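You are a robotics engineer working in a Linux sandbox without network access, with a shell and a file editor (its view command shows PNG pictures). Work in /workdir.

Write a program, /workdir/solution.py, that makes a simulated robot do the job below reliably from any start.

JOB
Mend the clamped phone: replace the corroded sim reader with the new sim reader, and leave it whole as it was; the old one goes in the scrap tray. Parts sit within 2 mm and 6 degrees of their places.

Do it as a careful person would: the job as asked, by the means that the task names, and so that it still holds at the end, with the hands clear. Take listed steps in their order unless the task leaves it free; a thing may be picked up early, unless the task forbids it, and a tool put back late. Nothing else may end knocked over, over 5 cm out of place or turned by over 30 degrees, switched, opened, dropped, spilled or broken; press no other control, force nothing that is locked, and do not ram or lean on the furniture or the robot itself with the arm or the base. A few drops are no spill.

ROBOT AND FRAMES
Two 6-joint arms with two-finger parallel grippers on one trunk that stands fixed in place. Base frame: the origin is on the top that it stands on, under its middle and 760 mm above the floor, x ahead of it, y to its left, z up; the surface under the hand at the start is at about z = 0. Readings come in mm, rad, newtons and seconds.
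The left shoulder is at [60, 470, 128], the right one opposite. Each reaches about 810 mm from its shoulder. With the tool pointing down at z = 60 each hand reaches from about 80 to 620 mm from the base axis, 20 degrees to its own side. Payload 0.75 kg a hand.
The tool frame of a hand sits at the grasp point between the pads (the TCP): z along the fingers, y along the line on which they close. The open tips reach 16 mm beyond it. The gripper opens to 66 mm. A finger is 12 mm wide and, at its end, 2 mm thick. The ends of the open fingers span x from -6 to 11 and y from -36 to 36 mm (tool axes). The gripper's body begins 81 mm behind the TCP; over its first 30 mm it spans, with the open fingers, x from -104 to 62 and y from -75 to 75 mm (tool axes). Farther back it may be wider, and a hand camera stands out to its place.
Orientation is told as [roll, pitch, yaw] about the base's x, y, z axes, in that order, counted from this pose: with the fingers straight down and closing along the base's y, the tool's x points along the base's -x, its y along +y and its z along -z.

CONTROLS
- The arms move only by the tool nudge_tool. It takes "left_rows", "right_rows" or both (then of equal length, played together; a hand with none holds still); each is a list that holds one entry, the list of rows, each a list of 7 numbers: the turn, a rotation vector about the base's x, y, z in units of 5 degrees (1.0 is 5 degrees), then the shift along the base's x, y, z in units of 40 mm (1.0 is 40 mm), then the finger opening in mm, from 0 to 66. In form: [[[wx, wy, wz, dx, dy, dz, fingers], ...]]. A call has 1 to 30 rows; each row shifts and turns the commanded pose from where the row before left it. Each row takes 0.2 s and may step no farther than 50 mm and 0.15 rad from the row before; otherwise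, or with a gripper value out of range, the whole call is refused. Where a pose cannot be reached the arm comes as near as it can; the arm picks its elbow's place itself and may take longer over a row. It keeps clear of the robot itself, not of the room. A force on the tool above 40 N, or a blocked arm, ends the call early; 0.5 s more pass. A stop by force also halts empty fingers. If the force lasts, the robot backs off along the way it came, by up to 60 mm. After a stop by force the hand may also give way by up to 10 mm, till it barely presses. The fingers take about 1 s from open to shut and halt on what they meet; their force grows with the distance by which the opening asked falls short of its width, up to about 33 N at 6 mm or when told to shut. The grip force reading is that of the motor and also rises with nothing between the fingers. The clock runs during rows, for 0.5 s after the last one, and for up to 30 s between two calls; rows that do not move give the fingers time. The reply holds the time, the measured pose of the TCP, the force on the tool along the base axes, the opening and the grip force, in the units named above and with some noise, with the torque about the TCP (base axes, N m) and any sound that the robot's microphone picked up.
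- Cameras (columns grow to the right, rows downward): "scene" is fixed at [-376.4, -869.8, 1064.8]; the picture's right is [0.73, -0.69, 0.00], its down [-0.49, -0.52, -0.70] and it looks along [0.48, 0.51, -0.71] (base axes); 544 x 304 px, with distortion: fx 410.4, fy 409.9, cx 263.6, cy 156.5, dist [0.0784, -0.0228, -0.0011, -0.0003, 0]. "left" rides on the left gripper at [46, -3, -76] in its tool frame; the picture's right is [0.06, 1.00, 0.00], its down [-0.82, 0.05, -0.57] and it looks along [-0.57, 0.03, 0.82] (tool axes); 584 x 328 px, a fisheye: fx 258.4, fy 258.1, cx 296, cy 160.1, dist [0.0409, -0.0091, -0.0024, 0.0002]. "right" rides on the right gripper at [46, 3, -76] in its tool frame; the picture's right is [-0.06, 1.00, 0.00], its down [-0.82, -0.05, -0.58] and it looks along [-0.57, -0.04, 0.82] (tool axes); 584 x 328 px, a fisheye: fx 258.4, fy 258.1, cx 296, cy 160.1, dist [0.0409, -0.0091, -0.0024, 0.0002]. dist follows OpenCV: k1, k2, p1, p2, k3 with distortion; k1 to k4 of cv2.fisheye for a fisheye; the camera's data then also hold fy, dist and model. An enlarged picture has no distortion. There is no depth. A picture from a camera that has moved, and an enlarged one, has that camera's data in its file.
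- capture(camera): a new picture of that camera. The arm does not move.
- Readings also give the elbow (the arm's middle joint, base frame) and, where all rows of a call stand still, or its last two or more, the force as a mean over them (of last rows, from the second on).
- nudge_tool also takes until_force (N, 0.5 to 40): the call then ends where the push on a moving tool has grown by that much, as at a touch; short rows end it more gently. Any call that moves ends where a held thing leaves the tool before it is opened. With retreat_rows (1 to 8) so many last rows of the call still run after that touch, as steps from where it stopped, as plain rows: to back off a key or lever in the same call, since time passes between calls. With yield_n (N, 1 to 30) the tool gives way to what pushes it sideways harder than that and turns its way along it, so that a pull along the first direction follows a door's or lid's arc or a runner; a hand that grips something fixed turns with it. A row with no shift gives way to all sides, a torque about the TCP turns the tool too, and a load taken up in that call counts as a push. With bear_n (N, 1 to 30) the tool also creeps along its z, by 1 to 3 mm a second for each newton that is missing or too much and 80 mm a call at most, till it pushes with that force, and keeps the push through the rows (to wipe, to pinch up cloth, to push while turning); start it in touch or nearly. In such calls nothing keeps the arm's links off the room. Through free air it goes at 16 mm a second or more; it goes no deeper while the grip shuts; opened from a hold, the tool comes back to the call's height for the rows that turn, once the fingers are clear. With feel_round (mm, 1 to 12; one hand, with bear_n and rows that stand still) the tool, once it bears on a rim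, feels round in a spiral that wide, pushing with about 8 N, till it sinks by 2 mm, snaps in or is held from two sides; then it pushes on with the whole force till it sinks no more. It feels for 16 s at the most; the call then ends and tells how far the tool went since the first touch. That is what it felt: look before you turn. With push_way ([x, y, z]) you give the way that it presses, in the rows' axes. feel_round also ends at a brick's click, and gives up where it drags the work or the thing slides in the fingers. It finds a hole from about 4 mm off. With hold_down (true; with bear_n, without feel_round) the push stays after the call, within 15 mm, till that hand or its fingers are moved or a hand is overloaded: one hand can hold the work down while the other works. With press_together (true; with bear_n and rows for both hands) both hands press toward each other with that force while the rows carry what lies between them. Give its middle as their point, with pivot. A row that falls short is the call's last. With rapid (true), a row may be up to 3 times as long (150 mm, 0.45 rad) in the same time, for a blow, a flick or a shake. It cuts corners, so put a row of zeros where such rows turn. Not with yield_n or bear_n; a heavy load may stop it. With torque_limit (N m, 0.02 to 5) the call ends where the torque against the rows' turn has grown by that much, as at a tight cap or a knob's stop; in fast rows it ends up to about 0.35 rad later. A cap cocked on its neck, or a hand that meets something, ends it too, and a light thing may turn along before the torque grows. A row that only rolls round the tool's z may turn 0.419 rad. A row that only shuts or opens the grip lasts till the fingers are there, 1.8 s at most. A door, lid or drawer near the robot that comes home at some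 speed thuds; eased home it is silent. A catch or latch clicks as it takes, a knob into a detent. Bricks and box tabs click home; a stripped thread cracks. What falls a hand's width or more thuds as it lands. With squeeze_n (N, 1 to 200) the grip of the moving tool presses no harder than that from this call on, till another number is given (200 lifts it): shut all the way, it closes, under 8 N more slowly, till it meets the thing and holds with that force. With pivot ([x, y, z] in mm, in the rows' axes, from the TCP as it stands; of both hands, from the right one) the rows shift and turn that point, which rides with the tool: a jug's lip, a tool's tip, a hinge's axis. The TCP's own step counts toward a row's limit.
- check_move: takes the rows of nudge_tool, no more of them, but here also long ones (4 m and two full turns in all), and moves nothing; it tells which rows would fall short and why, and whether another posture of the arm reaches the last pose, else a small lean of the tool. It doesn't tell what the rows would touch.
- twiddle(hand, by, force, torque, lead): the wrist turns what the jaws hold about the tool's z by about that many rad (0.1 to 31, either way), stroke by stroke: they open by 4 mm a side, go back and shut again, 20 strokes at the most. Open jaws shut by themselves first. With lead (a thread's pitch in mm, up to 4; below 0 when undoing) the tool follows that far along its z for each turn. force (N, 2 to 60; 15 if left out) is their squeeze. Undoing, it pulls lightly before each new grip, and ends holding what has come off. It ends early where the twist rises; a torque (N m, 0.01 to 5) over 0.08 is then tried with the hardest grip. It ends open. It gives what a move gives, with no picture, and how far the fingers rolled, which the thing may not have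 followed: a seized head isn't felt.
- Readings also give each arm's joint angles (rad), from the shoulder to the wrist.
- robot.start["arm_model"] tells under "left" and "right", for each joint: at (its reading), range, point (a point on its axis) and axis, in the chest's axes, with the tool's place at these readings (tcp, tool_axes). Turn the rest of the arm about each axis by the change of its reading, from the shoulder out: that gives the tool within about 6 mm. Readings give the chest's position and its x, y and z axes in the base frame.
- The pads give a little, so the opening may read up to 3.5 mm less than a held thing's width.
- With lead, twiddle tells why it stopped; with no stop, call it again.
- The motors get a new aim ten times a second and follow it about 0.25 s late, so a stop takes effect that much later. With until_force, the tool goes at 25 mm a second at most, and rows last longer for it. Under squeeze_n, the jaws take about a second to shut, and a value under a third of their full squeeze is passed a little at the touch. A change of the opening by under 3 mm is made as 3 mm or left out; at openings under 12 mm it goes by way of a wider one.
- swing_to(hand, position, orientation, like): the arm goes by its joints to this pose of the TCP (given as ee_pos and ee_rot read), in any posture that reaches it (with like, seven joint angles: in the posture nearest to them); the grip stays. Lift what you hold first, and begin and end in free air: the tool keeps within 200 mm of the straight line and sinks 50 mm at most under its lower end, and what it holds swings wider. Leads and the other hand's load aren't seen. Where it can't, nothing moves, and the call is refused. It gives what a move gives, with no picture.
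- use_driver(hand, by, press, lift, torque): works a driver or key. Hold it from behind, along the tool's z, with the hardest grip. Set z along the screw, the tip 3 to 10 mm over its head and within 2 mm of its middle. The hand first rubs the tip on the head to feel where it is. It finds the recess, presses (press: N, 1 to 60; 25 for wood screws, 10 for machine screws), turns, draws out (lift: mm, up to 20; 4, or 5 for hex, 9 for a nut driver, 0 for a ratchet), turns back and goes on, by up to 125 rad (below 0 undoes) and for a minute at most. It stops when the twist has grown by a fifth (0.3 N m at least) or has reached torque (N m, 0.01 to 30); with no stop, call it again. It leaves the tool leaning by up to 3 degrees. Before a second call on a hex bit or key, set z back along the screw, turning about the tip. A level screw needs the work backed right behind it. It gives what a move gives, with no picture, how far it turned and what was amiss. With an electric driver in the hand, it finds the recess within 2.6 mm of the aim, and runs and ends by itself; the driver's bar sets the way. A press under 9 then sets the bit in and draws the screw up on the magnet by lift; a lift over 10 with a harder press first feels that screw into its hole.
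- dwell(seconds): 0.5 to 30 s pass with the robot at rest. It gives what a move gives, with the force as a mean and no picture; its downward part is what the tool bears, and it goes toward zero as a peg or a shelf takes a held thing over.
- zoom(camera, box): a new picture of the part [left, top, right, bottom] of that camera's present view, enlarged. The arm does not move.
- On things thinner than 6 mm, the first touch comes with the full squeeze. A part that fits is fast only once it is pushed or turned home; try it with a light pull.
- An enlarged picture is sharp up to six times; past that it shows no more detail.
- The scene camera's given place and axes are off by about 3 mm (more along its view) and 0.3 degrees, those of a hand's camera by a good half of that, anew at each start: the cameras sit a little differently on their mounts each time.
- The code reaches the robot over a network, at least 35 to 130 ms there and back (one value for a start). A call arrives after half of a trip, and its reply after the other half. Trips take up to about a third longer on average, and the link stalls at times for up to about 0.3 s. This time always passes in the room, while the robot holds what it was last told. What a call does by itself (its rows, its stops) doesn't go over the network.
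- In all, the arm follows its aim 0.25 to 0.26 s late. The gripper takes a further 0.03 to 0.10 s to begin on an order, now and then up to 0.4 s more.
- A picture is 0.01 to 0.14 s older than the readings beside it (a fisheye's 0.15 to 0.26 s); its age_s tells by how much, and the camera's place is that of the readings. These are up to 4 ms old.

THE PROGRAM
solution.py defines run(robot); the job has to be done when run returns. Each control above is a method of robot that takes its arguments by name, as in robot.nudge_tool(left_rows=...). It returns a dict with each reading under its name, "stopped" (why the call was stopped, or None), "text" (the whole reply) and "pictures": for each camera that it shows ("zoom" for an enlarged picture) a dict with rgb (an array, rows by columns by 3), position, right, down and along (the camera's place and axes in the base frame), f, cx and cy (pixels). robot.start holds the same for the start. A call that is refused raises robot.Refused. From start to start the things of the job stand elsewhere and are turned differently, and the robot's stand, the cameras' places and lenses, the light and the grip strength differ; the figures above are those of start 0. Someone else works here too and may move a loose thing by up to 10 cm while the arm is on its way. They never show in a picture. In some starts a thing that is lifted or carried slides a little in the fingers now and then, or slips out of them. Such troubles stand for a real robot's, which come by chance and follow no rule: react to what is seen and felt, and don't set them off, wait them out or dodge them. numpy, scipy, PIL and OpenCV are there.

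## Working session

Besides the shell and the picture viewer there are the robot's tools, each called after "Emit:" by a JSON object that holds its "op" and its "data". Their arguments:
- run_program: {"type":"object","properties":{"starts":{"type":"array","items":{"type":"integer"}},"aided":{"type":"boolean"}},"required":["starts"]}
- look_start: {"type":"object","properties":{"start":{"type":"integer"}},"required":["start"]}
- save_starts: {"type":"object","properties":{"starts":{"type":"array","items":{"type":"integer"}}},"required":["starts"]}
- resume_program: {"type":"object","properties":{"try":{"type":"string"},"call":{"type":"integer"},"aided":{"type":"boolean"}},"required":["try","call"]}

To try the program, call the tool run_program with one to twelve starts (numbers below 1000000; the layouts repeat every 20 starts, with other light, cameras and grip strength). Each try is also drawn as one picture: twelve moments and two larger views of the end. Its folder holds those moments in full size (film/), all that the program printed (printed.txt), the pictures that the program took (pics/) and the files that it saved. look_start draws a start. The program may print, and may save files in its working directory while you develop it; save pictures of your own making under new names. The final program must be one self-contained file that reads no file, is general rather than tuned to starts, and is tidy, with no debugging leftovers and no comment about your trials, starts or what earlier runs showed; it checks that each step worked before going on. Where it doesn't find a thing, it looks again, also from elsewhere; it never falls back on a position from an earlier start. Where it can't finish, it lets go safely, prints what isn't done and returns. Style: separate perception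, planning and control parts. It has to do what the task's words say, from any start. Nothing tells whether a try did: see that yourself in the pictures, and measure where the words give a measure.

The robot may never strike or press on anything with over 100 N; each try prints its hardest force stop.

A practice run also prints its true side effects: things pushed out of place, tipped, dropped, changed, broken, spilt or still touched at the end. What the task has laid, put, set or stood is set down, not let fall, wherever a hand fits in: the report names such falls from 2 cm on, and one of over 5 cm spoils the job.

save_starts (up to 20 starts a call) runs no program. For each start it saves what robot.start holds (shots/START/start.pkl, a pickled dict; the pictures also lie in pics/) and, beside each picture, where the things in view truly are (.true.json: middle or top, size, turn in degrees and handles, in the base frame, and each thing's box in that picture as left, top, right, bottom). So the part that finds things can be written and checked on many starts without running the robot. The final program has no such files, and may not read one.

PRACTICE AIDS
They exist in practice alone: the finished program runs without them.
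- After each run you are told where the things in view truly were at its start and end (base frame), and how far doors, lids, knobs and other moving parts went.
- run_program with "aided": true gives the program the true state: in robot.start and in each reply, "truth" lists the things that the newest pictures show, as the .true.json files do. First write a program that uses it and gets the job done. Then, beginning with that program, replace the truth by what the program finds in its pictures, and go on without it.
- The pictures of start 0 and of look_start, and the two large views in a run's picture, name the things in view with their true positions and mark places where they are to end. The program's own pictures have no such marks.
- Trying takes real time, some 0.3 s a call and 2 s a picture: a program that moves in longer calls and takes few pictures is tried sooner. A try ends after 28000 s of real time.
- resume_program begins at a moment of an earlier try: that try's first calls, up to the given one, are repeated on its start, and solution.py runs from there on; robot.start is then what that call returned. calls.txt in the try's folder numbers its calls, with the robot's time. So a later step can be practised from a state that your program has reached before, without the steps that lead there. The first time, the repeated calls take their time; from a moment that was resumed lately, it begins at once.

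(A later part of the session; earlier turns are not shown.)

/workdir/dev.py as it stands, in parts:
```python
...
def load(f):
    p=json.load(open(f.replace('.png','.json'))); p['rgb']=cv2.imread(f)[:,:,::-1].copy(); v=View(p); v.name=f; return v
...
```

View /workdir/o.png

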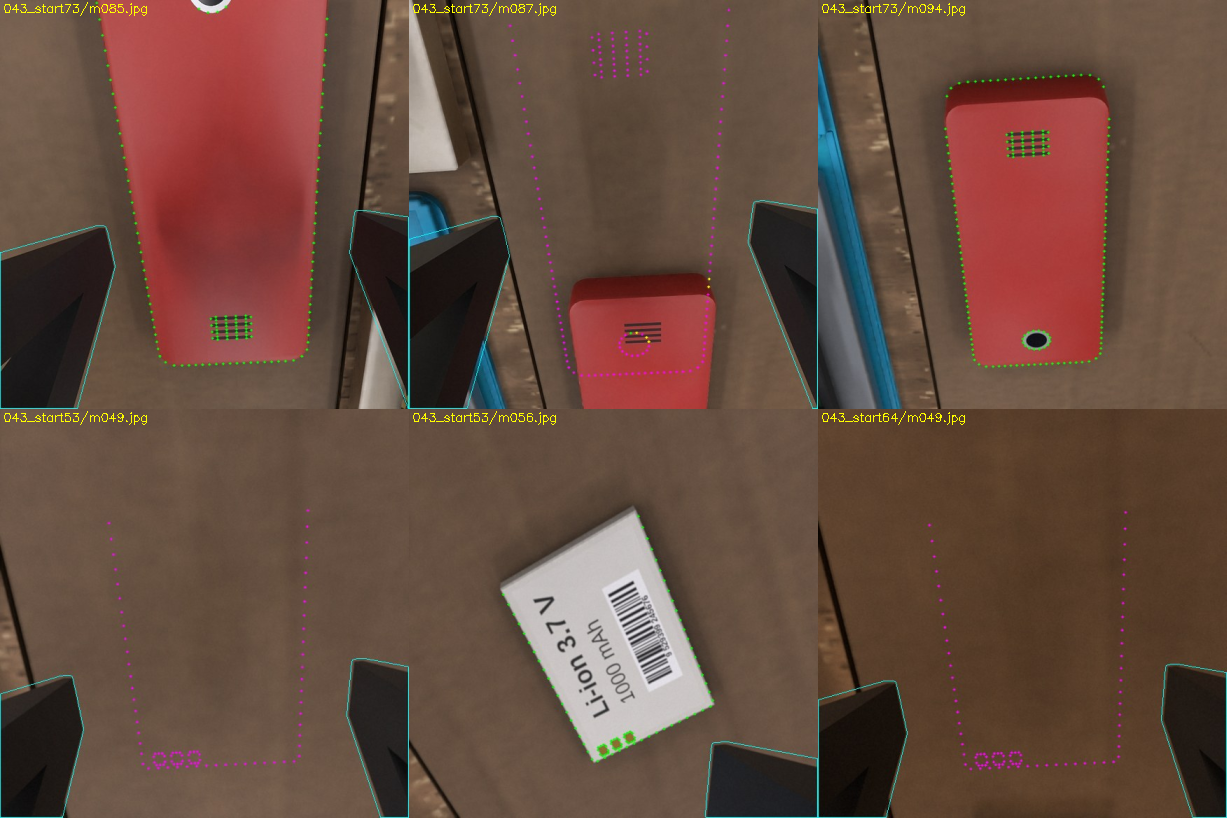

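```bash
cd /workdir && cat src/[0-9]*.py > solution.py && rm -rf old/src_v8 && cp -r src old/src_v8 && cp solution.py old/solution_final_v8.py; python3 -c "import solution"; python3 -m pyflakes solution.py 2>&1 | head; awk 'length>120' solution.py; grep -n -i "open(\|pickle\|truth\|trace\|start [0-9]\|trial\|debug" solution.py; wc -l solution.py; cat src/00_head.py; sed -n 1,95p src/55_eyes.py | grep -n '"""\|#'
```

```text
python3.13: No module named pyflakes
1581 solution.py
"""Replace the corroded SIM reader of a clamped phone with a new one.

The cover and the battery come off and are laid aside, the old reader goes into the scrap tray, and the new
reader, the battery and the cover are pressed home. The arms' readings are several degrees off, so every
grip and every fit is aimed by matching models of the parts to the hand cameras' pictures.

Lengths are in mm, angles in rad, forces in N; a pose is a 4 x 4 matrix.
"""
from contextlib import suppress
from dataclasses import dataclass
from itertools import product

import cv2
import numpy as np
from scipy.ndimage import gaussian_filter1d
from scipy.spatial.transform import Rotation



class Setback(Exception):
    """A step went wrong in a way that another attempt may mend."""


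class GiveUp(Exception):
    """The job can't be finished."""
3:# ======================================================================================================
4:# Perception: the hand cameras, and the arms' calibration
5:# ======================================================================================================
11:    """The camera on one hand. `mount` is the true pose of the finger tips in its frame."""
20:        """The true pose from which a picture was taken, by the arm's readings, which are steadier than its own."""
25:        """Pictures lag behind the readings, so the arm comes to rest first."""
37:        """An enlarged picture of the given points of the room."""
44:        """Measures where the finger tips are, as the camera's given place is some mm off. Tells whether it did."""
58:    """A Kalman filter for the phone's place and both arms' joint offsets, fed with every picture of the phone."""
```

Emit:
{"op": "run_program", "data": {"starts": [75,76,77,78,79,80,81,82,83,84,85,86]}}

```text
start 75: the program ran to its end; ended at 594 s after 274 calls; force stops 0; side effects: none; picture: runs/047_start75/film.png
truly, at the start (base frame, mm): clamped keypad phone middle [293.0, -40.0, 19.0], turned -90.0 degrees; new sim reader middle [295.0, 120.0, 18.0], turned -90.0 degrees; battery cover middle [293.0, -40.0, 32.0], turned -90.0 degrees; scrap tray top [280.0, -238.0, 17.0], turned -90.0 degrees; magnet pin middle [422.0, 47.0, 16.0], turned -86.0 degrees; silicone work mat middle [400.0, 50.0, 4.0], turned -90.0 degrees; spare part pad middle [295.0, 120.0, 10.0], turned -90.0 degrees; magnet pin middle [461.0, 75.0, 16.0], turned -86.0 degrees; phone mainboard middle [461.0, 48.0, 16.0], turned -86.0 degrees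; magnet pin middle [459.0, 21.0, 16.0], turned -86.0 degrees; tweezer leg middle [413.0, -26.0, 7.0], turned to -0.0 degrees (shut 0.0, open 5.0); tweezers middle [409.0, -33.0, 7.0], turned -159.0 degrees; magnet pin middle [488.0, 23.0, 16.0], turned -86.0 degrees; board holder plate middle [487.0, 43.0, 9.0], turned -105.0 degrees; magnet pin middle [499.0, 59.0, 16.0], turned -86.0 degrees; opening card middle [380.0, -84.0, 4.0], turned -20.0 degrees
truly, at the end (base frame, mm): clamped keypad phone middle [293.0, -39.0, 19.0], turned -90.0 degrees; new sim reader middle [293.0, -46.0, 28.0], turned -90.0 degrees; battery cover middle [293.0, -39.0, 32.0], turned -90.0 degrees; corroded sim reader middle [280.0, -238.0, 19.0], turned -88.0 degrees; scrap tray top [280.0, -238.0, 17.0], turned -90.0 degrees; scrap tray middle [280.0, -238.0, 21.0], turned -90.0 degrees; scroll wheel middle [379.0, -326.0, 41.0], turned to 0.0 degrees (shut 0.0, open 360.0); computer mouse middle [355.0, -327.0, 32.0], turned 4.0 degrees; right mouse button middle [380.0, -313.0, 37.0], slid to -0.0 (shut 0.0, open 1.0); left mouse button middle [382.0, -339.0, 37.0], slid to -0.0 (shut 0.0, open 1.0); spare part pad middle [295.0, 120.0, 10.0], turned -90.0 degrees; hot air hose middle [352.0, 309.0, 27.0]; glue remover middle [454.0, -224.0, 28.0], turned 9.0 degrees; mouse pad middle [448.0, -354.0, 14.0], turned -89.0 degrees; magnet pin middle [422.0, 47.0, 16.0], turned -86.0 degrees; wide tooth comb middle [408.0, 337.0, 4.0], turned -33.0 degrees
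truly, parts that move: tweezer leg turns from 0 (shut) to 5 (open) degrees: -0 at the start, -0 to -0 on the way, -0 at the end; right mouse button slides from 0 (shut) to 1 (open) mm: -0 at the start, -0 to -0 on the way, -0 at the end; left mouse button slides from 0 (shut) to 1 (open) mm: -0 at the start, -0 to -0 on the way, -0 at the end; remover speed button slides from 0 (shut) to 1 (open) mm: -0 at the start, -0 to -0 on the way, -0 at the end; scroll wheel turns from 0 (shut) to 360 (open) degrees: 0 at the start, 0 to 0 on the way, 0 at the end
Setback: the right arm was stopped: stopped in row 10 (right hand): the held thing left the tool; the commanded pose is now the measured one.
The phone is mended.

start 76: the program ran to its end; ended at 527 s after 258 calls; force stops 0; side effects: none; picture: runs/047_start76/film.png
truly, at the start (base frame, mm): clamped keypad phone middle [343.0, 10.0, 19.0], turned -90.0 degrees; new sim reader middle [345.0, 170.0, 18.0], turned -90.0 degrees; battery cover middle [343.0, 10.0, 32.0], turned -90.0 degrees; scrap tray top [319.0, -187.0, 17.0], turned -85.0 degrees; scrap tray middle [319.0, -187.0, 21.0], turned -85.0 degrees; right mouse button middle [430.0, -263.0, 37.0], slid to -0.0 (shut 0.0, open 1.0); opening card middle [430.0, -34.0, 4.0], turned -20.0 degrees; computer mouse middle [405.0, -277.0, 32.0], turned 4.0 degrees; glue remover middle [504.0, -174.0, 28.0], turned 9.0 degrees; left mouse button middle [432.0, -289.0, 37.0], slid to -0.0 (shut 0.0, open 1.0); toothbrush middle [496.0, -91.0, 12.0], turned -4.0 degrees; precision screwdriver middle [490.0, -108.0, 12.0], turned -4.0 degrees; spare part pad middle [345.0, 170.0, 10.0], turned -90.0 degrees; slim screwdriver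 middle [535.0, -129.0, 4.0], turned 0.0 degrees; tweezer leg middle [463.0, 24.0, 7.0], turned to -0.0 degrees (shut 0.0, open 5.0); tweezers middle [459.0, 17.0, 7.0], turned -159.0 degrees
truly, at the end (base frame, mm): clamped keypad phone middle [343.0, 9.0, 19.0], turned -90.0 degrees; battery cover middle [343.0, 9.0, 32.0], turned -90.0 degrees; corroded sim reader middle [320.0, -188.0, 19.0], turned -90.0 degrees; scrap tray top [320.0, -186.0, 17.0], turned -85.0 degrees; scrap tray middle [320.0, -186.0, 21.0], turned -85.0 degrees; computer mouse middle [405.0, -277.0, 32.0], turned 4.0 degrees; spare part pad middle [345.0, 170.0, 10.0], turned -90.0 degrees; scroll wheel middle [429.0, -276.0, 41.0], turned to 0.0 degrees (shut 0.0, open 360.0); right mouse button middle [430.0, -263.0, 37.0], slid to -0.0 (shut 0.0, open 1.0); left mouse button middle [432.0, -289.0, 37.0], slid to -0.0 (shut 0.0, open 1.0); hot air hose middle [403.0, 359.0, 27.0]; glue remover middle [504.0, -174.0, 28.0], turned 9.0 degrees; mouse pad middle [498.0, -304.0, 14.0], turned -89.0 degrees; wide tooth comb middle [458.0, 387.0, 4.0], turned -33.0 degrees; magnet pin middle [472.0, 97.0, 16.0], turned -85.0 degrees; precision screwdriver middle [490.0, -108.0, 12.0], turned -3.0 degrees
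truly, parts that move: right mouse button slides from 0 (shut) to 1 (open) mm: -0 at the start, -0 to -0 on the way, -0 at the end; left mouse button slides from 0 (shut) to 1 (open) mm: -0 at the start, -0 to -0 on the way, -0 at the end; tweezer leg turns from 0 (shut) to 5 (open) degrees: -0 at the start, -0 to -0 on the way, -0 at the end; scroll wheel turns from 0 (shut) to 360 (open) degrees: 0 at the start, 0 to 0 on the way, 0 at the end; remover speed button slides from 0 (shut) to 1 (open) mm: -0 at the start, -0 to -0 on the way, -0 at the end; remover power button slides from 0 (shut) to 1 (open) mm: -0 at the start, -0 to -0 on the way, -0 at the end
The phone is mended.

start 77: the program ran to its end; ended at 573 s after 265 calls; force stops 0; side effects: none; picture: runs/047_start77/film.png
truly, at the start (base frame, mm): clamped keypad phone middle [343.0, 10.0, 19.0], turned -90.0 degrees; new sim reader middle [345.0, 170.0, 18.0], turned -90.0 degrees; battery cover middle [343.0, 10.0, 32.0], turned -90.0 degrees; scrap tray top [330.0, -188.0, 17.0], turned -90.0 degrees; scrap tray middle [330.0, -188.0, 21.0], turned -90.0 degrees; spare part pad middle [345.0, 170.0, 10.0], turned -90.0 degrees; opening card middle [430.0, -34.0, 4.0], turned -20.0 degrees; right mouse button middle [430.0, -263.0, 37.0], slid to -0.0 (shut 0.0, open 1.0); toothbrush middle [496.0, -91.0, 12.0], turned -4.0 degrees; precision screwdriver middle [490.0, -108.0, 12.0], turned -4.0 degrees; glue remover middle [504.0, -174.0, 28.0], turned 9.0 degrees; magnet pin middle [472.0, 97.0, 16.0], turned -86.0 degrees; computer mouse middle [405.0, -277.0, 32.0], turned 4.0 degrees; silicone work mat middle [450.0, 100.0, 4.0], turned -90.0 degrees;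 tweezer leg middle [463.0, 24.0, 7.0], turned to -0.0 degrees (shut 0.0, open 5.0); tweezers middle [459.0, 17.0, 7.0], turned -159.0 degrees
truly, at the end (base frame, mm): clamped keypad phone middle [343.0, 9.0, 19.0], turned -90.0 degrees; battery cover middle [343.0, 9.0, 32.0], turned -90.0 degrees; corroded sim reader middle [330.0, -191.0, 19.0], turned -90.0 degrees; scrap tray top [330.0, -187.0, 17.0], turned -90.0 degrees; scrap tray middle [330.0, -187.0, 21.0], turned -90.0 degrees; computer mouse middle [405.0, -277.0, 32.0], turned 4.0 degrees; scroll wheel middle [429.0, -276.0, 41.0], turned to 0.0 degrees (shut 0.0, open 360.0); right mouse button middle [430.0, -263.0, 37.0], slid to -0.0 (shut 0.0, open 1.0); left mouse button middle [432.0, -289.0, 37.0], slid to -0.0 (shut 0.0, open 1.0); spare part pad middle [345.0, 170.0, 10.0], turned -90.0 degrees; hot air hose middle [403.0, 359.0, 27.0]; glue remover middle [504.0, -174.0, 28.0], turned 9.0 degrees; mouse pad middle [498.0, -304.0, 14.0], turned -89.0 degrees; precision screwdriver middle [490.0, -109.0, 12.0], turned -3.0 degrees; magnet pin middle [472.0, 97.0, 16.0], turned -85.0 degrees; opening card middle [430.0, -34.0, 4.0], turned -20.0 degrees
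truly, parts that move: right mouse button slides from 0 (shut) to 1 (open) mm: -0 at the start, -0 to -0 on the way, -0 at the end; tweezer leg turns from 0 (shut) to 5 (open) degrees: -0 at the start, -0 to -0 on the way, -0 at the end; scroll wheel turns from 0 (shut) to 360 (open) degrees: 0 at the start, 0 to 0 on the way, 0 at the end; remover speed button slides from 0 (shut) to 1 (open) mm: -0 at the start, -0 to -0 on the way, -0 at the end; remover power button slides from 0 (shut) to 1 (open) mm: -0 at the start, -0 to -0 on the way, -0 at the end; left mouse button slides from 0 (shut) to 1 (open) mm: -0 at the start, -0 to -0 on the way, -0 at the end
The phone is mended.

start 78: the program ran to its end; ended at 567 s after 272 calls; force stops 0; side effects: none; picture: runs/047_start78/film.png
truly, at the start (base frame, mm): clamped keypad phone middle [343.0, 10.0, 19.0], turned -90.0 degrees; new sim reader middle [345.0, 170.0, 18.0], turned -90.0 degrees; battery cover middle [343.0, 10.0, 32.0], turned -90.0 degrees; scrap tray top [330.0, -188.0, 17.0], turned -90.0 degrees; scrap tray middle [330.0, -188.0, 21.0], turned -90.0 degrees; spare part pad middle [345.0, 170.0, 10.0], turned -90.0 degrees; right mouse button middle [430.0, -263.0, 37.0], slid to -0.0 (shut 0.0, open 1.0); computer mouse middle [405.0, -277.0, 32.0], turned 4.0 degrees; magnet pin middle [472.0, 97.0, 16.0], turned -86.0 degrees; silicone work mat middle [450.0, 100.0, 4.0], turned -90.0 degrees; opening card middle [430.0, -34.0, 4.0], turned -20.0 degrees; glue remover middle [504.0, -174.0, 28.0], turned 9.0 degrees; toothbrush middle [496.0, -91.0, 12.0], turned -4.0 degrees; precision screwdriver middle [490.0, -108.0, 12.0], turned -4.0 degrees;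 magnet pin middle [511.0, 125.0, 16.0], turned -86.0 degrees; tweezer leg middle [463.0, 24.0, 7.0], turned to -0.0 degrees (shut 0.0, open 5.0)
truly, at the end (base frame, mm): clamped keypad phone middle [343.0, 10.0, 19.0], turned -90.0 degrees; new sim reader middle [343.0, 3.0, 28.0], turned -90.0 degrees; battery cover middle [343.0, 10.0, 32.0], turned -90.0 degrees; corroded sim reader middle [331.0, -188.0, 19.0], turned -90.0 degrees; scrap tray top [331.0, -187.0, 17.0], turned -90.0 degrees; scrap tray middle [331.0, -187.0, 21.0], turned -90.0 degrees; computer mouse middle [405.0, -277.0, 32.0], turned 4.0 degrees; scroll wheel middle [429.0, -276.0, 41.0], turned to 0.0 degrees (shut 0.0, open 360.0); right mouse button middle [430.0, -263.0, 37.0], slid to -0.0 (shut 0.0, open 1.0); left mouse button middle [432.0, -289.0, 37.0], slid to -0.0 (shut 0.0, open 1.0); spare part pad middle [345.0, 170.0, 10.0], turned -90.0 degrees; hot air hose middle [403.0, 359.0, 27.0]; glue remover middle [504.0, -174.0, 28.0], turned 9.0 degrees; mouse pad middle [498.0, -304.0, 14.0], turned -89.0 degrees; precision screwdriver middle [490.0, -108.0, 12.0], turned -3.0 degrees; magnet pin middle [472.0, 97.0, 16.0], turned -85.0 degrees
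truly, parts that move: right mouse button slides from 0 (shut) to 1 (open) mm: -0 at the start, -0 to -0 on the way, -0 at the end; tweezer leg turns from 0 (shut) to 5 (open) degrees: -0 at the start, -0 to -0 on the way, -0 at the end; scroll wheel turns from 0 (shut) to 360 (open) degrees: 0 at the start, 0 to 0 on the way, 0 at the end; remover speed button slides from 0 (shut) to 1 (open) mm: -0 at the start, -0 to -0 on the way, -0 at the end; remover power button slides from 0 (shut) to 1 (open) mm: -0 at the start, -0 to -0 on the way, -0 at the end; left mouse button slides from 0 (shut) to 1 (open) mm: -0 at the start, -0 to -0 on the way, -0 at the end
The phone is mended.

start 79: the program ran to its end; ended at 707 s after 305 calls; force stops 0; side effects: none; picture: runs/047_start79/film.png
truly, at the start (base frame, mm): clamped keypad phone middle [343.0, 10.0, 19.0], turned -90.0 degrees; new sim reader middle [345.0, 170.0, 18.0], turned -90.0 degrees; battery cover middle [343.0, 10.0, 32.0], turned -90.0 degrees; scrap tray top [330.0, -188.0, 17.0], turned -90.0 degrees; scrap tray middle [330.0, -188.0, 21.0], turned -90.0 degrees; spare part pad middle [345.0, 170.0, 10.0], turned -90.0 degrees; right mouse button middle [430.0, -263.0, 37.0], slid to -0.0 (shut 0.0, open 1.0); scroll wheel middle [429.0, -276.0, 41.0], turned to 0.0 degrees (shut 0.0, open 360.0); computer mouse middle [405.0, -277.0, 32.0], turned 4.0 degrees; opening card middle [430.0, -34.0, 4.0], turned -20.0 degrees; glue remover middle [504.0, -174.0, 28.0], turned 9.0 degrees; magnet pin middle [472.0, 97.0, 16.0], turned -86.0 degrees; silicone work mat middle [450.0, 100.0, 4.0], turned -90.0 degrees; precision screwdriver middle [490.0, -108.0,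 12.0], turned -4.0 degrees; toothbrush middle [496.0, -91.0, 12.0], turned -4.0 degrees; magnet pin middle [511.0, 125.0, 16.0], turned -86.0 degrees
truly, at the end (base frame, mm): clamped keypad phone middle [343.0, 10.0, 19.0], turned -90.0 degrees; battery cover middle [343.0, 10.0, 32.0], turned -90.0 degrees; corroded sim reader middle [328.0, -190.0, 19.0], turned -90.0 degrees; scrap tray top [331.0, -187.0, 17.0], turned -90.0 degrees; scrap tray middle [331.0, -187.0, 21.0], turned -90.0 degrees; computer mouse middle [405.0, -277.0, 32.0], turned 4.0 degrees; scroll wheel middle [429.0, -276.0, 41.0], turned to 0.0 degrees (shut 0.0, open 360.0); right mouse button middle [430.0, -263.0, 37.0], slid to -0.0 (shut 0.0, open 1.0); left mouse button middle [432.0, -289.0, 37.0], slid to -0.0 (shut 0.0, open 1.0); spare part pad middle [345.0, 170.0, 10.0], turned -90.0 degrees; hot air hose middle [403.0, 359.0, 27.0]; glue remover middle [504.0, -174.0, 28.0], turned 9.0 degrees; mouse pad middle [498.0, -304.0, 14.0], turned -89.0 degrees; precision screwdriver middle [490.0, -108.0, 12.0], turned -3.0 degrees; opening card middle [430.0, -34.0, 4.0], turned -20.0 degrees; magnet pin middle [472.0, 97.0, 16.0], turned -85.0 degrees
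truly, parts that move: right mouse button slides from 0 (shut) to 1 (open) mm: -0 at the start, -0 to -0 on the way, -0 at the end; scroll wheel turns from 0 (shut) to 360 (open) degrees: 0 at the start, 0 to 0 on the way, 0 at the end; tweezer leg turns from 0 (shut) to 5 (open) degrees: -0 at the start, -0 to -0 on the way, -0 at the end; remover speed button slides from 0 (shut) to 1 (open) mm: -0 at the start, -0 to -0 on the way, -0 at the end; remover power button slides from 0 (shut) to 1 (open) mm: -0 at the start, -0 to -0 on the way, -0 at the end; left mouse button slides from 0 (shut) to 1 (open) mm: -0 at the start, -0 to -0 on the way, -0 at the end
The phone is mended.

start 80: the program ran to its end; ended at 543 s after 263 calls; force stops 0; side effects: none; picture: runs/047_start80/film.png
truly, at the start (base frame, mm): clamped keypad phone middle [293.0, 10.0, 19.0], turned -90.0 degrees; new sim reader middle [295.0, 170.0, 18.0], turned -90.0 degrees; battery cover middle [293.0, 10.0, 32.0], turned -90.0 degrees; scrap tray top [278.0, -187.0, 17.0], turned -97.0 degrees; scrap tray middle [278.0, -187.0, 21.0], turned -97.0 degrees; right mouse button middle [380.0, -263.0, 37.0], slid to -0.0 (shut 0.0, open 1.0); scroll wheel middle [379.0, -276.0, 41.0], turned to 0.0 degrees (shut 0.0, open 360.0); computer mouse middle [355.0, -277.0, 32.0], turned 4.0 degrees; left mouse button middle [382.0, -289.0, 37.0], slid to -0.0 (shut 0.0, open 1.0); glue remover middle [454.0, -174.0, 28.0], turned 9.0 degrees; precision screwdriver middle [440.0, -108.0, 12.0], turned -4.0 degrees; toothbrush middle [446.0, -91.0, 12.0], turned -4.0 degrees; opening card middle [380.0, -34.0, 4.0], turned -20.0 degrees; spare part pad middle [295.0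, 170.0, 10.0], turned -90.0 degrees; slim screwdriver middle [485.0, -129.0, 4.0], turned 0.0 degrees; magnet pin middle [422.0, 97.0, 16.0], turned -86.0 degrees
truly, at the end (base frame, mm): clamped keypad phone middle [293.0, 10.0, 19.0], turned -90.0 degrees; new sim reader middle [294.0, 3.0, 27.0], turned -90.0 degrees; battery cover middle [293.0, 10.0, 32.0], turned -90.0 degrees; corroded sim reader middle [279.0, -189.0, 19.0], turned -90.0 degrees; scrap tray top [279.0, -186.0, 17.0], turned -97.0 degrees; scroll wheel middle [379.0, -276.0, 41.0], turned to 0.0 degrees (shut 0.0, open 360.0); right mouse button middle [380.0, -263.0, 37.0], slid to -0.0 (shut 0.0, open 1.0); scrap tray middle [279.0, -186.0, 21.0], turned -97.0 degrees; computer mouse middle [355.0, -277.0, 32.0], turned 4.0 degrees; left mouse button middle [382.0, -289.0, 37.0], slid to -0.0 (shut 0.0, open 1.0); hot air hose middle [353.0, 359.0, 27.0]; spare part pad middle [295.0, 170.0, 10.0], turned -90.0 degrees; glue remover middle [454.0, -174.0, 28.0], turned 9.0 degrees; mouse pad middle [448.0, -304.0, 14.0], turned -89.0 degrees; precision screwdriver middle [440.0, -108.0, 12.0], turned -3.0 degrees; magnet pin middle [422.0, 97.0, 16.0], turned -86.0 degrees
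truly, parts that move: right mouse button slides from 0 (shut) to 1 (open) mm: -0 at the start, -0 to -0 on the way, -0 at the end; scroll wheel turns from 0 (shut) to 360 (open) degrees: 0 at the start, 0 to 0 on the way, 0 at the end; left mouse button slides from 0 (shut) to 1 (open) mm: -0 at the start, -0 to -0 on the way, -0 at the end; tweezer leg turns from 0 (shut) to 5 (open) degrees: -0 at the start, -0 to -0 on the way, -0 at the end; remover speed button slides from 0 (shut) to 1 (open) mm: -0 at the start, -0 to -0 on the way, -0 at the end
The phone is mended.

start 81: the program ran to its end; ended at 634 s after 297 calls; force stops 0; side effects: none; picture: runs/047_start81/film.png
truly, at the start (base frame, mm): clamped keypad phone middle [343.0, 10.0, 19.0], turned -90.0 degrees; new sim reader middle [345.0, 170.0, 18.0], turned -90.0 degrees; battery cover middle [343.0, 10.0, 32.0], turned -90.0 degrees; scrap tray top [323.0, -189.0, 17.0], turned -90.0 degrees; scrap tray middle [323.0, -189.0, 21.0], turned -90.0 degrees; spare part pad middle [345.0, 170.0, 10.0], turned -90.0 degrees; opening card middle [430.0, -34.0, 4.0], turned -20.0 degrees; right mouse button middle [430.0, -263.0, 37.0], slid to -0.0 (shut 0.0, open 1.0); scroll wheel middle [429.0, -276.0, 41.0], turned to 0.0 degrees (shut 0.0, open 360.0); computer mouse middle [405.0, -277.0, 32.0], turned 4.0 degrees; glue remover middle [504.0, -174.0, 28.0], turned 9.0 degrees; toothbrush middle [496.0, -91.0, 12.0], turned -4.0 degrees; precision screwdriver middle [490.0, -108.0, 12.0], turned -4.0 degrees; magnet pin middle [472.0, 97.0, 16.0], turned -86.0 degrees; silicone work mat middle [450.0, 100.0, 4.0], turned -90.0 degrees; tweezer leg middle [463.0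, 24.0, 7.0], turned to -0.0 degrees (shut 0.0, open 5.0)
truly, at the end (base frame, mm): clamped keypad phone middle [343.0, 9.0, 19.0], turned -90.0 degrees; battery cover middle [343.0, 9.0, 32.0], turned -90.0 degrees; corroded sim reader middle [325.0, -189.0, 19.0], turned -90.0 degrees; scrap tray top [323.0, -188.0, 17.0], turned -90.0 degrees; scrap tray middle [323.0, -188.0, 21.0], turned -90.0 degrees; computer mouse middle [405.0, -277.0, 32.0], turned 4.0 degrees; spare part pad middle [345.0, 169.0, 10.0], turned -90.0 degrees; scroll wheel middle [429.0, -276.0, 41.0], turned to 0.0 degrees (shut 0.0, open 360.0); right mouse button middle [430.0, -263.0, 37.0], slid to -0.0 (shut 0.0, open 1.0); left mouse button middle [432.0, -289.0, 37.0], slid to -0.0 (shut 0.0, open 1.0); hot air hose middle [403.0, 359.0, 27.0]; glue remover middle [504.0, -174.0, 28.0], turned 9.0 degrees; mouse pad middle [498.0, -304.0, 14.0], turned -89.0 degrees; magnet pin middle [472.0, 96.0, 16.0], turned -85.0 degrees; wide tooth comb middle [458.0, 387.0, 4.0], turned -33.0 degrees; precision screwdriver middle [490.0, -109.0, 12.0], turned -3.0 degrees
truly, parts that move: right mouse button slides from 0 (shut) to 1 (open) mm: -0 at the start, -0 to -0 on the way, -0 at the end; scroll wheel turns from 0 (shut) to 360 (open) degrees: 0 at the start, 0 to 0 on the way, 0 at the end; tweezer leg turns from 0 (shut) to 5 (open) degrees: -0 at the start, -0 to -0 on the way, -0 at the end; remover speed button slides from 0 (shut) to 1 (open) mm: -0 at the start, -0 to -0 on the way, -0 at the end; remover power button slides from 0 (shut) to 1 (open) mm: -0 at the start, -0 to -0 on the way, -0 at the end; left mouse button slides from 0 (shut) to 1 (open) mm: -0 at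 the start, -0 to -0 on the way, -0 at the end
Setback: the battery is not where it was.
The phone is mended.

start 82: the program ran to its end; ended at 589 s after 274 calls; force stops 0; side effects: none; picture: runs/047_start82/film.png
truly, at the start (base frame, mm): clamped keypad phone middle [343.0, 10.0, 19.0], turned -90.0 degrees; new sim reader middle [345.0, 170.0, 18.0], turned -90.0 degrees; battery cover middle [343.0, 10.0, 32.0], turned -90.0 degrees; scrap tray top [331.0, -182.0, 17.0], turned -92.0 degrees; scrap tray middle [331.0, -182.0, 21.0], turned -92.0 degrees; spare part pad middle [345.0, 170.0, 10.0], turned -90.0 degrees; opening card middle [430.0, -34.0, 4.0], turned -20.0 degrees; right mouse button middle [430.0, -263.0, 37.0], slid to -0.0 (shut 0.0, open 1.0); magnet pin middle [472.0, 97.0, 16.0], turned -86.0 degrees; computer mouse middle [405.0, -277.0, 32.0], turned 4.0 degrees; toothbrush middle [496.0, -91.0, 12.0], turned -4.0 degrees; silicone work mat middle [450.0, 100.0, 4.0], turned -90.0 degrees; glue remover middle [504.0, -174.0, 28.0], turned 9.0 degrees; precision screwdriver middle [490.0, -108.0, 12.0], turned -3.0 degrees; magnet pin middle [511.0, 125.0, 16.0], turned -86.0 degrees; tweezer leg middle [463.0, 24.0, 7.0], turned to -0.0 degrees (shut 0.0, open 5.0)
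truly, at the end (base frame, mm): clamped keypad phone middle [343.0, 10.0, 19.0], turned -90.0 degrees; battery cover middle [343.0, 10.0, 32.0], turned -90.0 degrees; corroded sim reader middle [332.0, -182.0, 19.0], turned -90.0 degrees; scrap tray top [332.0, -182.0, 17.0], turned -92.0 degrees; scrap tray middle [332.0, -182.0, 21.0], turned -92.0 degrees; computer mouse middle [405.0, -277.0, 32.0], turned 4.0 degrees; scroll wheel middle [429.0, -276.0, 41.0], turned to 0.0 degrees (shut 0.0, open 360.0); right mouse button middle [430.0, -263.0, 37.0], slid to -0.0 (shut 0.0, open 1.0); left mouse button middle [432.0, -289.0, 37.0], slid to -0.0 (shut 0.0, open 1.0); spare part pad middle [345.0, 171.0, 10.0], turned -90.0 degrees; hot air hose middle [402.0, 360.0, 27.0]; glue remover middle [504.0, -174.0, 28.0], turned 9.0 degrees; mouse pad middle [498.0, -304.0, 14.0], turned -89.0 degrees; precision screwdriver middle [490.0, -108.0, 12.0], turned -4.0 degrees; remover speed button middle [528.0, -145.0, 27.0], slid to -0.0 (shut 0.0, open 1.0); magnet pin middle [472.0, 98.0, 16.0], turned -86.0 degrees
truly, parts that move: right mouse button slides from 0 (shut) to 1 (open) mm: -0 at the start, -0 to -0 on the way, -0 at the end; tweezer leg turns from 0 (shut) to 5 (open) degrees: -0 at the start, -0 to -0 on the way, -0 at the end; scroll wheel turns from 0 (shut) to 360 (open) degrees: 0 at the start, 0 to 0 on the way, 0 at the end; remover speed button slides from 0 (shut) to 1 (open) mm: -0 at the start, -0 to -0 on the way, -0 at the end; left mouse button slides from 0 (shut) to 1 (open) mm: -0 at the start, -0 to -0 on the way, -0 at the end
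The phone is mended.

start 83: the program ran to its end; ended at 599 s after 277 calls; force stops 0; side effects: none; picture: runs/047_start83/film.png
truly, at the start (base frame, mm): clamped keypad phone middle [293.0, -40.0, 19.0], turned -90.0 degrees; new sim reader middle [295.0, 120.0, 18.0], turned -90.0 degrees; battery cover middle [293.0, -40.0, 32.0], turned -90.0 degrees; scrap tray top [280.0, -238.0, 17.0], turned -90.0 degrees; spare part pad middle [295.0, 120.0, 10.0], turned -90.0 degrees; magnet pin middle [422.0, 47.0, 16.0], turned -86.0 degrees; magnet pin middle [461.0, 75.0, 16.0], turned -86.0 degrees; silicone work mat middle [400.0, 50.0, 4.0], turned -90.0 degrees; phone mainboard middle [461.0, 48.0, 16.0], turned -86.0 degrees; magnet pin middle [459.0, 21.0, 16.0], turned -86.0 degrees; scrap tray middle [280.0, -238.0, 21.0], turned -90.0 degrees; tweezer leg middle [413.0, -26.0, 7.0], turned to -0.0 degrees (shut 0.0, open 5.0); magnet pin middle [499.0, 59.0, 16.0], turned -86.0 degrees; tweezers middle [409.0, -33.0, 7.0], turned -159.0 degrees; magnet pin middle [488.0, 23.0, 16.0], turned -86.0 degrees; board holder plate middle [487.0, 43.0, 9.0], turned -105.0 degrees
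truly, at the end (base frame, mm): clamped keypad phone middle [293.0, -40.0, 19.0], turned -90.0 degrees; new sim reader middle [293.0, -47.0, 28.0], turned -90.0 degrees; battery cover middle [293.0, -40.0, 32.0], turned -90.0 degrees; corroded sim reader middle [279.0, -238.0, 19.0], turned -90.0 degrees; scrap tray top [281.0, -237.0, 17.0], turned -90.0 degrees; scroll wheel middle [379.0, -326.0, 41.0], turned to 0.0 degrees (shut 0.0, open 360.0); right mouse button middle [380.0, -313.0, 37.0], slid to -0.0 (shut 0.0, open 1.0); computer mouse middle [355.0, -327.0, 32.0], turned 4.0 degrees; scrap tray middle [281.0, -237.0, 21.0], turned -90.0 degrees; left mouse button middle [382.0, -339.0, 37.0], slid to -0.0 (shut 0.0, open 1.0); spare part pad middle [295.0, 120.0, 10.0], turned -90.0 degrees; hot air hose middle [352.0, 309.0, 27.0]; glue remover middle [454.0, -224.0, 28.0], turned 9.0 degrees; mouse pad middle [448.0, -354.0, 14.0], turned -89.0 degrees; magnet pin middle [422.0, 47.0, 16.0], turned -85.0 degrees; wide tooth comb middle [408.0, 337.0, 4.0], turned -33.0 degrees
truly, parts that move: tweezer leg turns from 0 (shut) to 5 (open) degrees: -0 at the start, -0 to -0 on the way, -0 at the end; right mouse button slides from 0 (shut) to 1 (open) mm: -0 at the start, -0 to -0 on the way, -0 at the end; scroll wheel turns from 0 (shut) to 360 (open) degrees: 0 at the start, 0 to 0 on the way, 0 at the end; left mouse button slides from 0 (shut) to 1 (open) mm: -0 at the start, -0 to -0 on the way, -0 at the end; remover speed button slides from 0 (shut) to 1 (open) mm: -0 at the start, -0 to -0 on the way, -0 at the end
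The phone is mended.

start 84: the program ran to its end; ended at 549 s after 264 calls; force stops 0; side effects: none; picture: runs/047_start84/film.png
truly, at the start (base frame, mm): clamped keypad phone middle [343.0, 10.0, 19.0], turned -90.0 degrees; new sim reader middle [345.0, 170.0, 18.0], turned -90.0 degrees; battery cover middle [343.0, 10.0, 32.0], turned -90.0 degrees; scrap tray top [330.0, -188.0, 17.0], turned -90.0 degrees; scrap tray middle [330.0, -188.0, 21.0], turned -90.0 degrees; spare part pad middle [345.0, 170.0, 10.0], turned -90.0 degrees; right mouse button middle [430.0, -263.0, 37.0], slid to -0.0 (shut 0.0, open 1.0); computer mouse middle [405.0, -277.0, 32.0], turned 4.0 degrees; opening card middle [430.0, -34.0, 4.0], turned -20.0 degrees; glue remover middle [504.0, -174.0, 28.0], turned 9.0 degrees; magnet pin middle [472.0, 97.0, 16.0], turned -86.0 degrees; toothbrush middle [496.0, -91.0, 12.0], turned -4.0 degrees; precision screwdriver middle [490.0, -108.0, 12.0], turned -4.0 degrees; silicone work mat middle [450.0, 100.0, 4.0], turned -90.0 degrees; magnet pin middle [511.0, 125.0, 16.0], turned -86.0 degrees; slim screwdriver middle [535.0, -129.0, 4.0], turned 0.0 degrees
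truly, at the end (base frame, mm): clamped keypad phone middle [343.0, 9.0, 19.0], turned -90.0 degrees; new sim reader middle [343.0, 2.0, 27.0], turned -90.0 degrees; battery cover middle [343.0, 9.0, 32.0], turned -90.0 degrees; corroded sim reader middle [330.0, -188.0, 19.0], turned -90.0 degrees; scrap tray top [330.0, -187.0, 17.0], turned -90.0 degrees; scrap tray middle [330.0, -187.0, 21.0], turned -90.0 degrees; computer mouse middle [405.0, -277.0, 32.0], turned 4.0 degrees; scroll wheel middle [429.0, -276.0, 41.0], turned to 0.0 degrees (shut 0.0, open 360.0); right mouse button middle [430.0, -263.0, 37.0], slid to -0.0 (shut 0.0, open 1.0); spare part pad middle [345.0, 170.0, 10.0], turned -90.0 degrees; left mouse button middle [432.0, -289.0, 37.0], slid to -0.0 (shut 0.0, open 1.0); hot air hose middle [403.0, 359.0, 27.0]; glue remover middle [504.0, -174.0, 28.0], turned 9.0 degrees; mouse pad middle [498.0, -304.0, 14.0], turned -89.0 degrees; magnet pin middle [472.0, 97.0, 16.0], turned -85.0 degrees; precision screwdriver middle [490.0, -109.0, 12.0], turned -3.0 degrees
truly, parts that move: right mouse button slides from 0 (shut) to 1 (open) mm: -0 at the start, -0 to -0 on the way, -0 at the end; tweezer leg turns from 0 (shut) to 5 (open) degrees: -0 at the start, -0 to -0 on the way, -0 at the end; remover speed button slides from 0 (shut) to 1 (open) mm: -0 at the start, -0 to -0 on the way, -0 at the end; remover power button slides from 0 (shut) to 1 (open) mm: -0 at the start, -0 to -0 on the way, -0 at the end; scroll wheel turns from 0 (shut) to 360 (open) degrees: 0 at the start, 0 to 0 on the way, 0 at the end; left mouse button slides from 0 (shut) to 1 (open) mm: -0 at the start, -0 to -0 on the way, -0 at the end
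The phone is mended.

start 85: the program ran to its end; ended at 605 s after 291 calls; force stops 0; side effects: none; picture: runs/047_start85/film.png
truly, at the start (base frame, mm): clamped keypad phone middle [343.0, -90.0, 19.0], turned -90.0 degrees; new sim reader middle [345.0, 70.0, 18.0], turned -90.0 degrees; battery cover middle [343.0, -90.0, 32.0], turned -90.0 degrees; scrap tray top [330.0, -288.0, 17.0], turned -90.0 degrees; spare part pad middle [345.0, 70.0, 10.0], turned -90.0 degrees; magnet pin middle [472.0, -3.0, 16.0], turned -86.0 degrees; silicone work mat middle [450.0, 0.0, 4.0], turned -90.0 degrees; magnet pin middle [511.0, 25.0, 16.0], turned -86.0 degrees; phone mainboard middle [511.0, -2.0, 16.0], turned -86.0 degrees; magnet pin middle [509.0, -29.0, 16.0], turned -86.0 degrees; hot air hose middle [402.0, 259.0, 27.0]; tweezer leg middle [463.0, -76.0, 7.0], turned to -0.0 degrees (shut 0.0, open 5.0); tweezers middle [459.0, -83.0, 7.0], turned -159.0 degrees; board holder plate middle [536.0, -7.0, 9.0], turned -105.0 degrees; magnet pin middle [549.0, 9.0, 16.0], turned -86.0 degrees; magnet pin middle [538.0, -27.0, 16.0], turned -86.0 degrees
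truly, at the end (base frame, mm): clamped keypad phone middle [344.0, -90.0, 19.0], turned -90.0 degrees; new sim reader middle [344.0, -97.0, 28.0], turned -90.0 degrees; battery cover middle [344.0, -90.0, 32.0], turned -90.0 degrees; corroded sim reader middle [331.0, -289.0, 19.0], turned -90.0 degrees; scrap tray top [331.0, -287.0, 17.0], turned -90.0 degrees; scrap tray middle [331.0, -287.0, 21.0], turned -90.0 degrees; computer mouse middle [405.0, -377.0, 32.0], turned 4.0 degrees; spare part pad middle [345.0, 70.0, 10.0], turned -90.0 degrees; scroll wheel middle [429.0, -376.0, 41.0], turned to 0.0 degrees (shut 0.0, open 360.0); right mouse button middle [430.0, -363.0, 37.0], slid to -0.0 (shut 0.0, open 1.0); left mouse button middle [432.0, -389.0, 37.0], slid to -0.0 (shut 0.0, open 1.0); hot air hose middle [402.0, 259.0, 27.0]; glue remover middle [504.0, -274.0, 28.0], turned 9.0 degrees; mouse pad middle [498.0, -404.0, 14.0], turned -89.0 degrees; wide tooth comb middle [458.0, 287.0, 4.0], turned -33.0 degrees; magnet pin middle [472.0, -3.0, 16.0], turned -85.0 degrees
truly, parts that move: tweezer leg turns from 0 (shut) to 5 (open) degrees: -0 at the start, -0 to -0 on the way, -0 at the end; right mouse button slides from 0 (shut) to 1 (open) mm: -0 at the start, -0 to -0 on the way, -0 at the end; left mouse button slides from 0 (shut) to 1 (open) mm: -0 at the start, -0 to -0 on the way, -0 at the end; remover speed button slides from 0 (shut) to 1 (open) mm: -0 at the start, -0 to -0 on the way, -0 at the end; remover power button slides from 0 (shut) to 1 (open) mm: -0 at the start, -0 to -0 on the way, -0 at the end; scroll wheel turns from 0 (shut) to 360 (open) degrees: 0 at the start, 0 to 0 on the way, 0 at the end
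The phone is mended.

start 86: the program ran to its end; ended at 569 s after 266 calls; force stops 0; side effects: none; picture: runs/047_start86/film.png
truly, at the start (base frame, mm): clamped keypad phone middle [343.0, 10.0, 19.0], turned -90.0 degrees; new sim reader middle [345.0, 170.0, 18.0], turned -90.0 degrees; battery cover middle [343.0, 10.0, 32.0], turned -90.0 degrees; scrap tray top [319.0, -191.0, 17.0], turned -89.0 degrees; scrap tray middle [319.0, -191.0, 21.0], turned -89.0 degrees; spare part pad middle [345.0, 170.0, 10.0], turned -90.0 degrees; opening card middle [430.0, -34.0, 4.0], turned -20.0 degrees; hot air hose middle [403.0, 359.0, 27.0]; right mouse button middle [430.0, -263.0, 37.0], slid to -0.0 (shut 0.0, open 1.0); scroll wheel middle [429.0, -276.0, 41.0], turned to 0.0 degrees (shut 0.0, open 360.0); magnet pin middle [511.0, 125.0, 16.0], turned -86.0 degrees; computer mouse middle [405.0, -277.0, 32.0], turned 4.0 degrees; toothbrush middle [496.0, -91.0, 12.0], turned -4.0 degrees; silicone work mat middle [450.0, 100.0, 4.0], turned -90.0 degrees; glue remover middle [504.0, -174.0, 28.0], turned 9.0 degrees; precision screwdriver middle [490.0, -108.0, 12.0], turned -4.0 degrees
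truly, at the end (base frame, mm): clamped keypad phone middle [344.0, 10.0, 19.0], turned -90.0 degrees; new sim reader middle [344.0, 3.0, 27.0], turned -90.0 degrees; battery cover middle [344.0, 10.0, 32.0], turned -90.0 degrees; corroded sim reader middle [319.0, -190.0, 19.0], turned -90.0 degrees; scrap tray top [320.0, -190.0, 17.0], turned -89.0 degrees; scrap tray middle [320.0, -190.0, 21.0], turned -89.0 degrees; computer mouse middle [405.0, -277.0, 32.0], turned 4.0 degrees; scroll wheel middle [429.0, -276.0, 41.0], turned to 0.0 degrees (shut 0.0, open 360.0); right mouse button middle [430.0, -263.0, 37.0], slid to -0.0 (shut 0.0, open 1.0); left mouse button middle [432.0, -289.0, 37.0], slid to -0.0 (shut 0.0, open 1.0); spare part pad middle [345.0, 170.0, 10.0], turned -90.0 degrees; hot air hose middle [403.0, 359.0, 27.0]; glue remover middle [504.0, -174.0, 28.0], turned 9.0 degrees; mouse pad middle [498.0, -304.0, 14.0], turned -89.0 degrees; magnet pin middle [472.0, 97.0, 16.0], turned -85.0 degrees; precision screwdriver middle [490.0, -108.0, 12.0], turned -3.0 degrees
truly, parts that move: right mouse button slides from 0 (shut) to 1 (open) mm: -0 at the start, -0 to -0 on the way, -0 at the end; scroll wheel turns from 0 (shut) to 360 (open) degrees: 0 at the start, 0 to 0 on the way, 0 at the end; left mouse button slides from 0 (shut) to 1 (open) mm: -0 at the start, -0 to -0 on the way, -0 at the end; tweezer leg turns from 0 (shut) to 5 (open) degrees: -0 at the start, -0 to -0 on the way, -0 at the end; remover power button slides from 0 (shut) to 1 (open) mm: -0 at the start, -0 to -0 on the way, -0 at the end
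The phone is mended.
```

```bash
cd /workdir && ls runs/047_start75/pics | tail -4; cat > an15.py <<'EOF'
import glob,json,cv2,numpy as np,sys
rows=[[],[],[]]
for d in sorted(glob.glob('runs/%s_start*'%sys.argv[1])):
    ps=sorted([p for p in glob.glob(d+'/pics/*.png') if 'zoom' in p],key=lambda p:int(p.split('/')[-1].split('_')[0]))
    js=[json.load(open(p[:-3]+'json')) for p in ps]
    # the left camera's picture-right points along +x or -x opposite to the right one's when both face their shoulders
    left=[i for i,j in enumerate(js) if j['along'][1]<0 and j['position'][2]<175 and j['position'][0]>js[-1]['position'][0]-25]
    picks=[max(i for i in left if i<len(ps)-8),len(ps)-7,len(ps)-1]
    for r,i in zip(rows,picks):
        im=cv2.resize(cv2.imread(ps[i]),(230,230),interpolation=cv2.INTER_AREA); cv2.putText(im,'%s #%d'%(d[-2:],i),(3,14),0,.5,(0,255,255),1); r.append(im)
grid=[np.hstack(r[k:k+6]) for k in (0,6) for r in rows]
cv2.imwrite('o.png',np.vstack(grid))
EOF
python3 an15.py 047; grep -n "stop" runs/047_start75/calls.txt | head -5
```

```text
307_zoom.json
307_zoom.png
317_zoom.json
317_zoom.png
```

View /workdir/o.png

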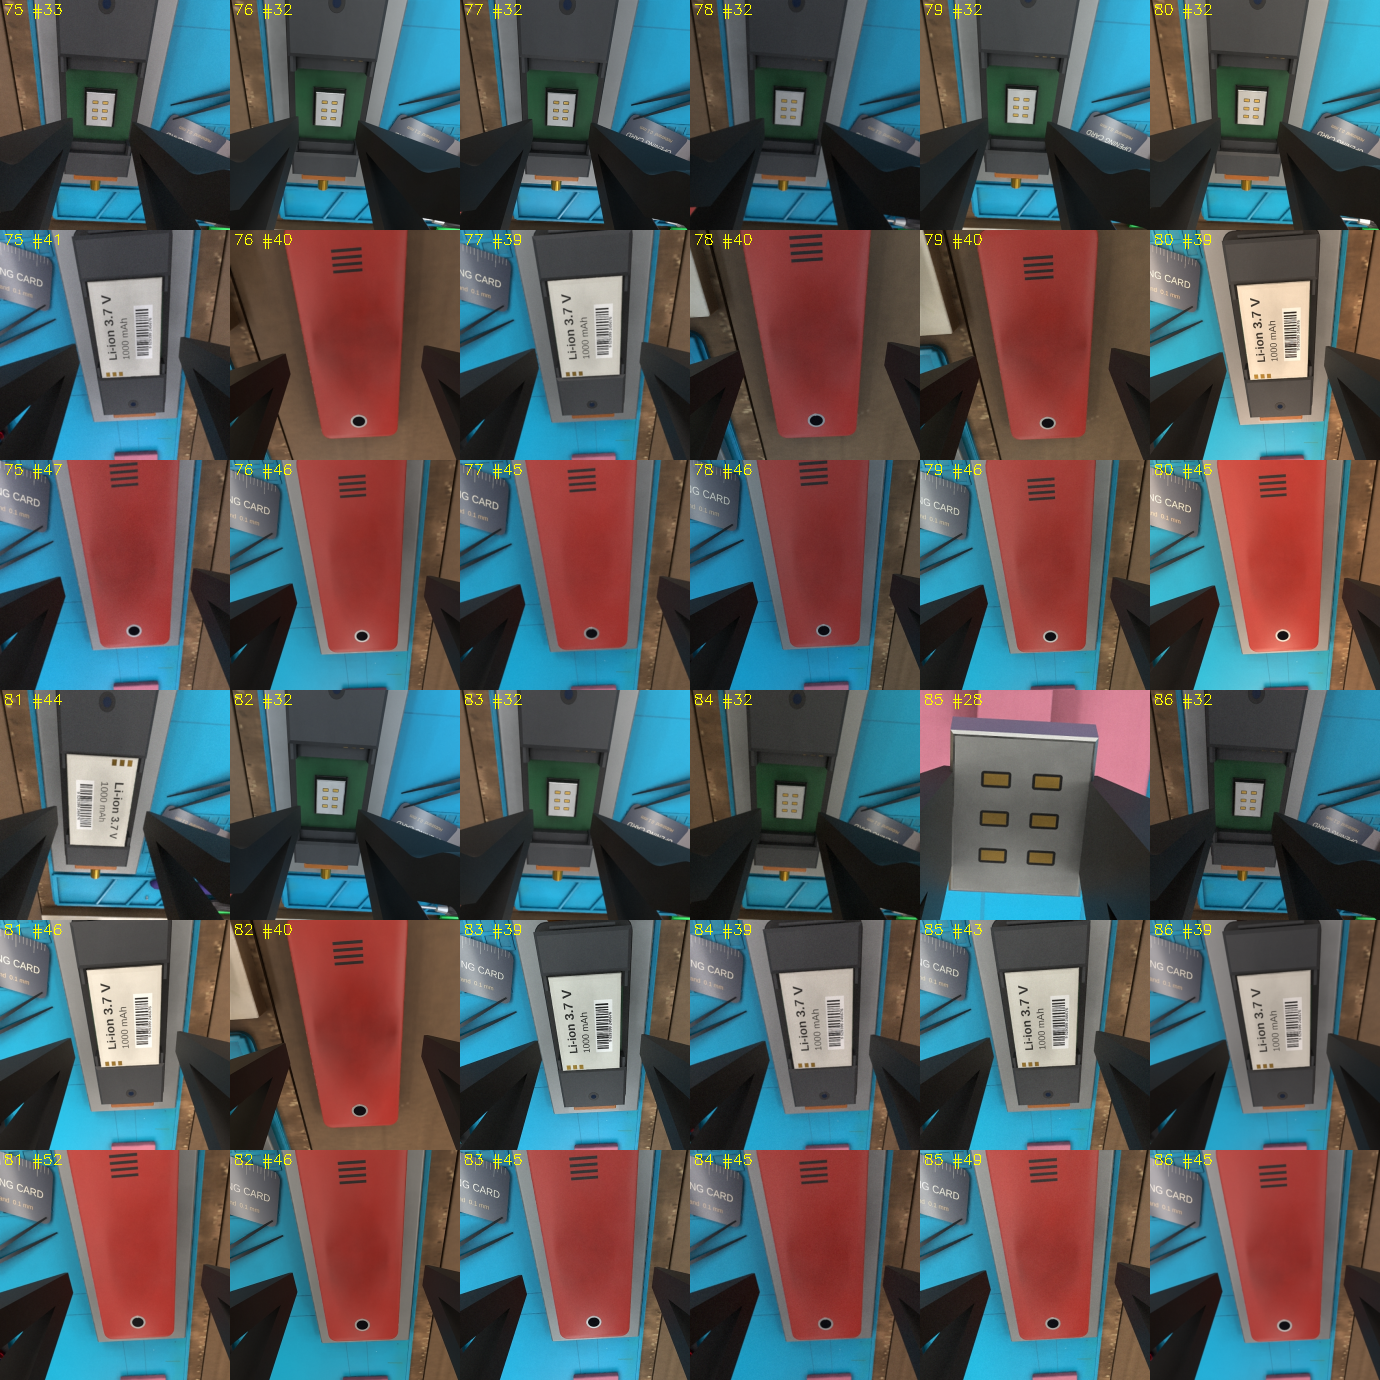

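```bash
cd /workdir && cat > an16.py <<'EOF'
import glob,cv2,numpy as np
def z(s): return sorted([p for p in glob.glob('runs/047_start%d/pics/*.png'%s) if 'zoom' in p],key=lambda p:int(p.split('/')[-1].split('_')[0]))
L=[(81,32),(85,36),(76,39),(78,39),(79,39),(82,39)]+[(75,i) for i in range(16,28)]
ims=[]
for s,i in L:
    im=cv2.resize(cv2.imread(z(s)[i]),(210,210),interpolation=cv2.INTER_AREA); cv2.putText(im,'%d #%d %s'%(s,i,z(s)[i].split('/')[-1][:3]),(3,14),0,.5,(0,255,255),1); ims.append(im)
cv2.imwrite('o.png',np.vstack([np.hstack(ims[k:k+6]) for k in range(0,len(ims),6)]))
EOF
python3 an16.py
```

```text
(no output)
```

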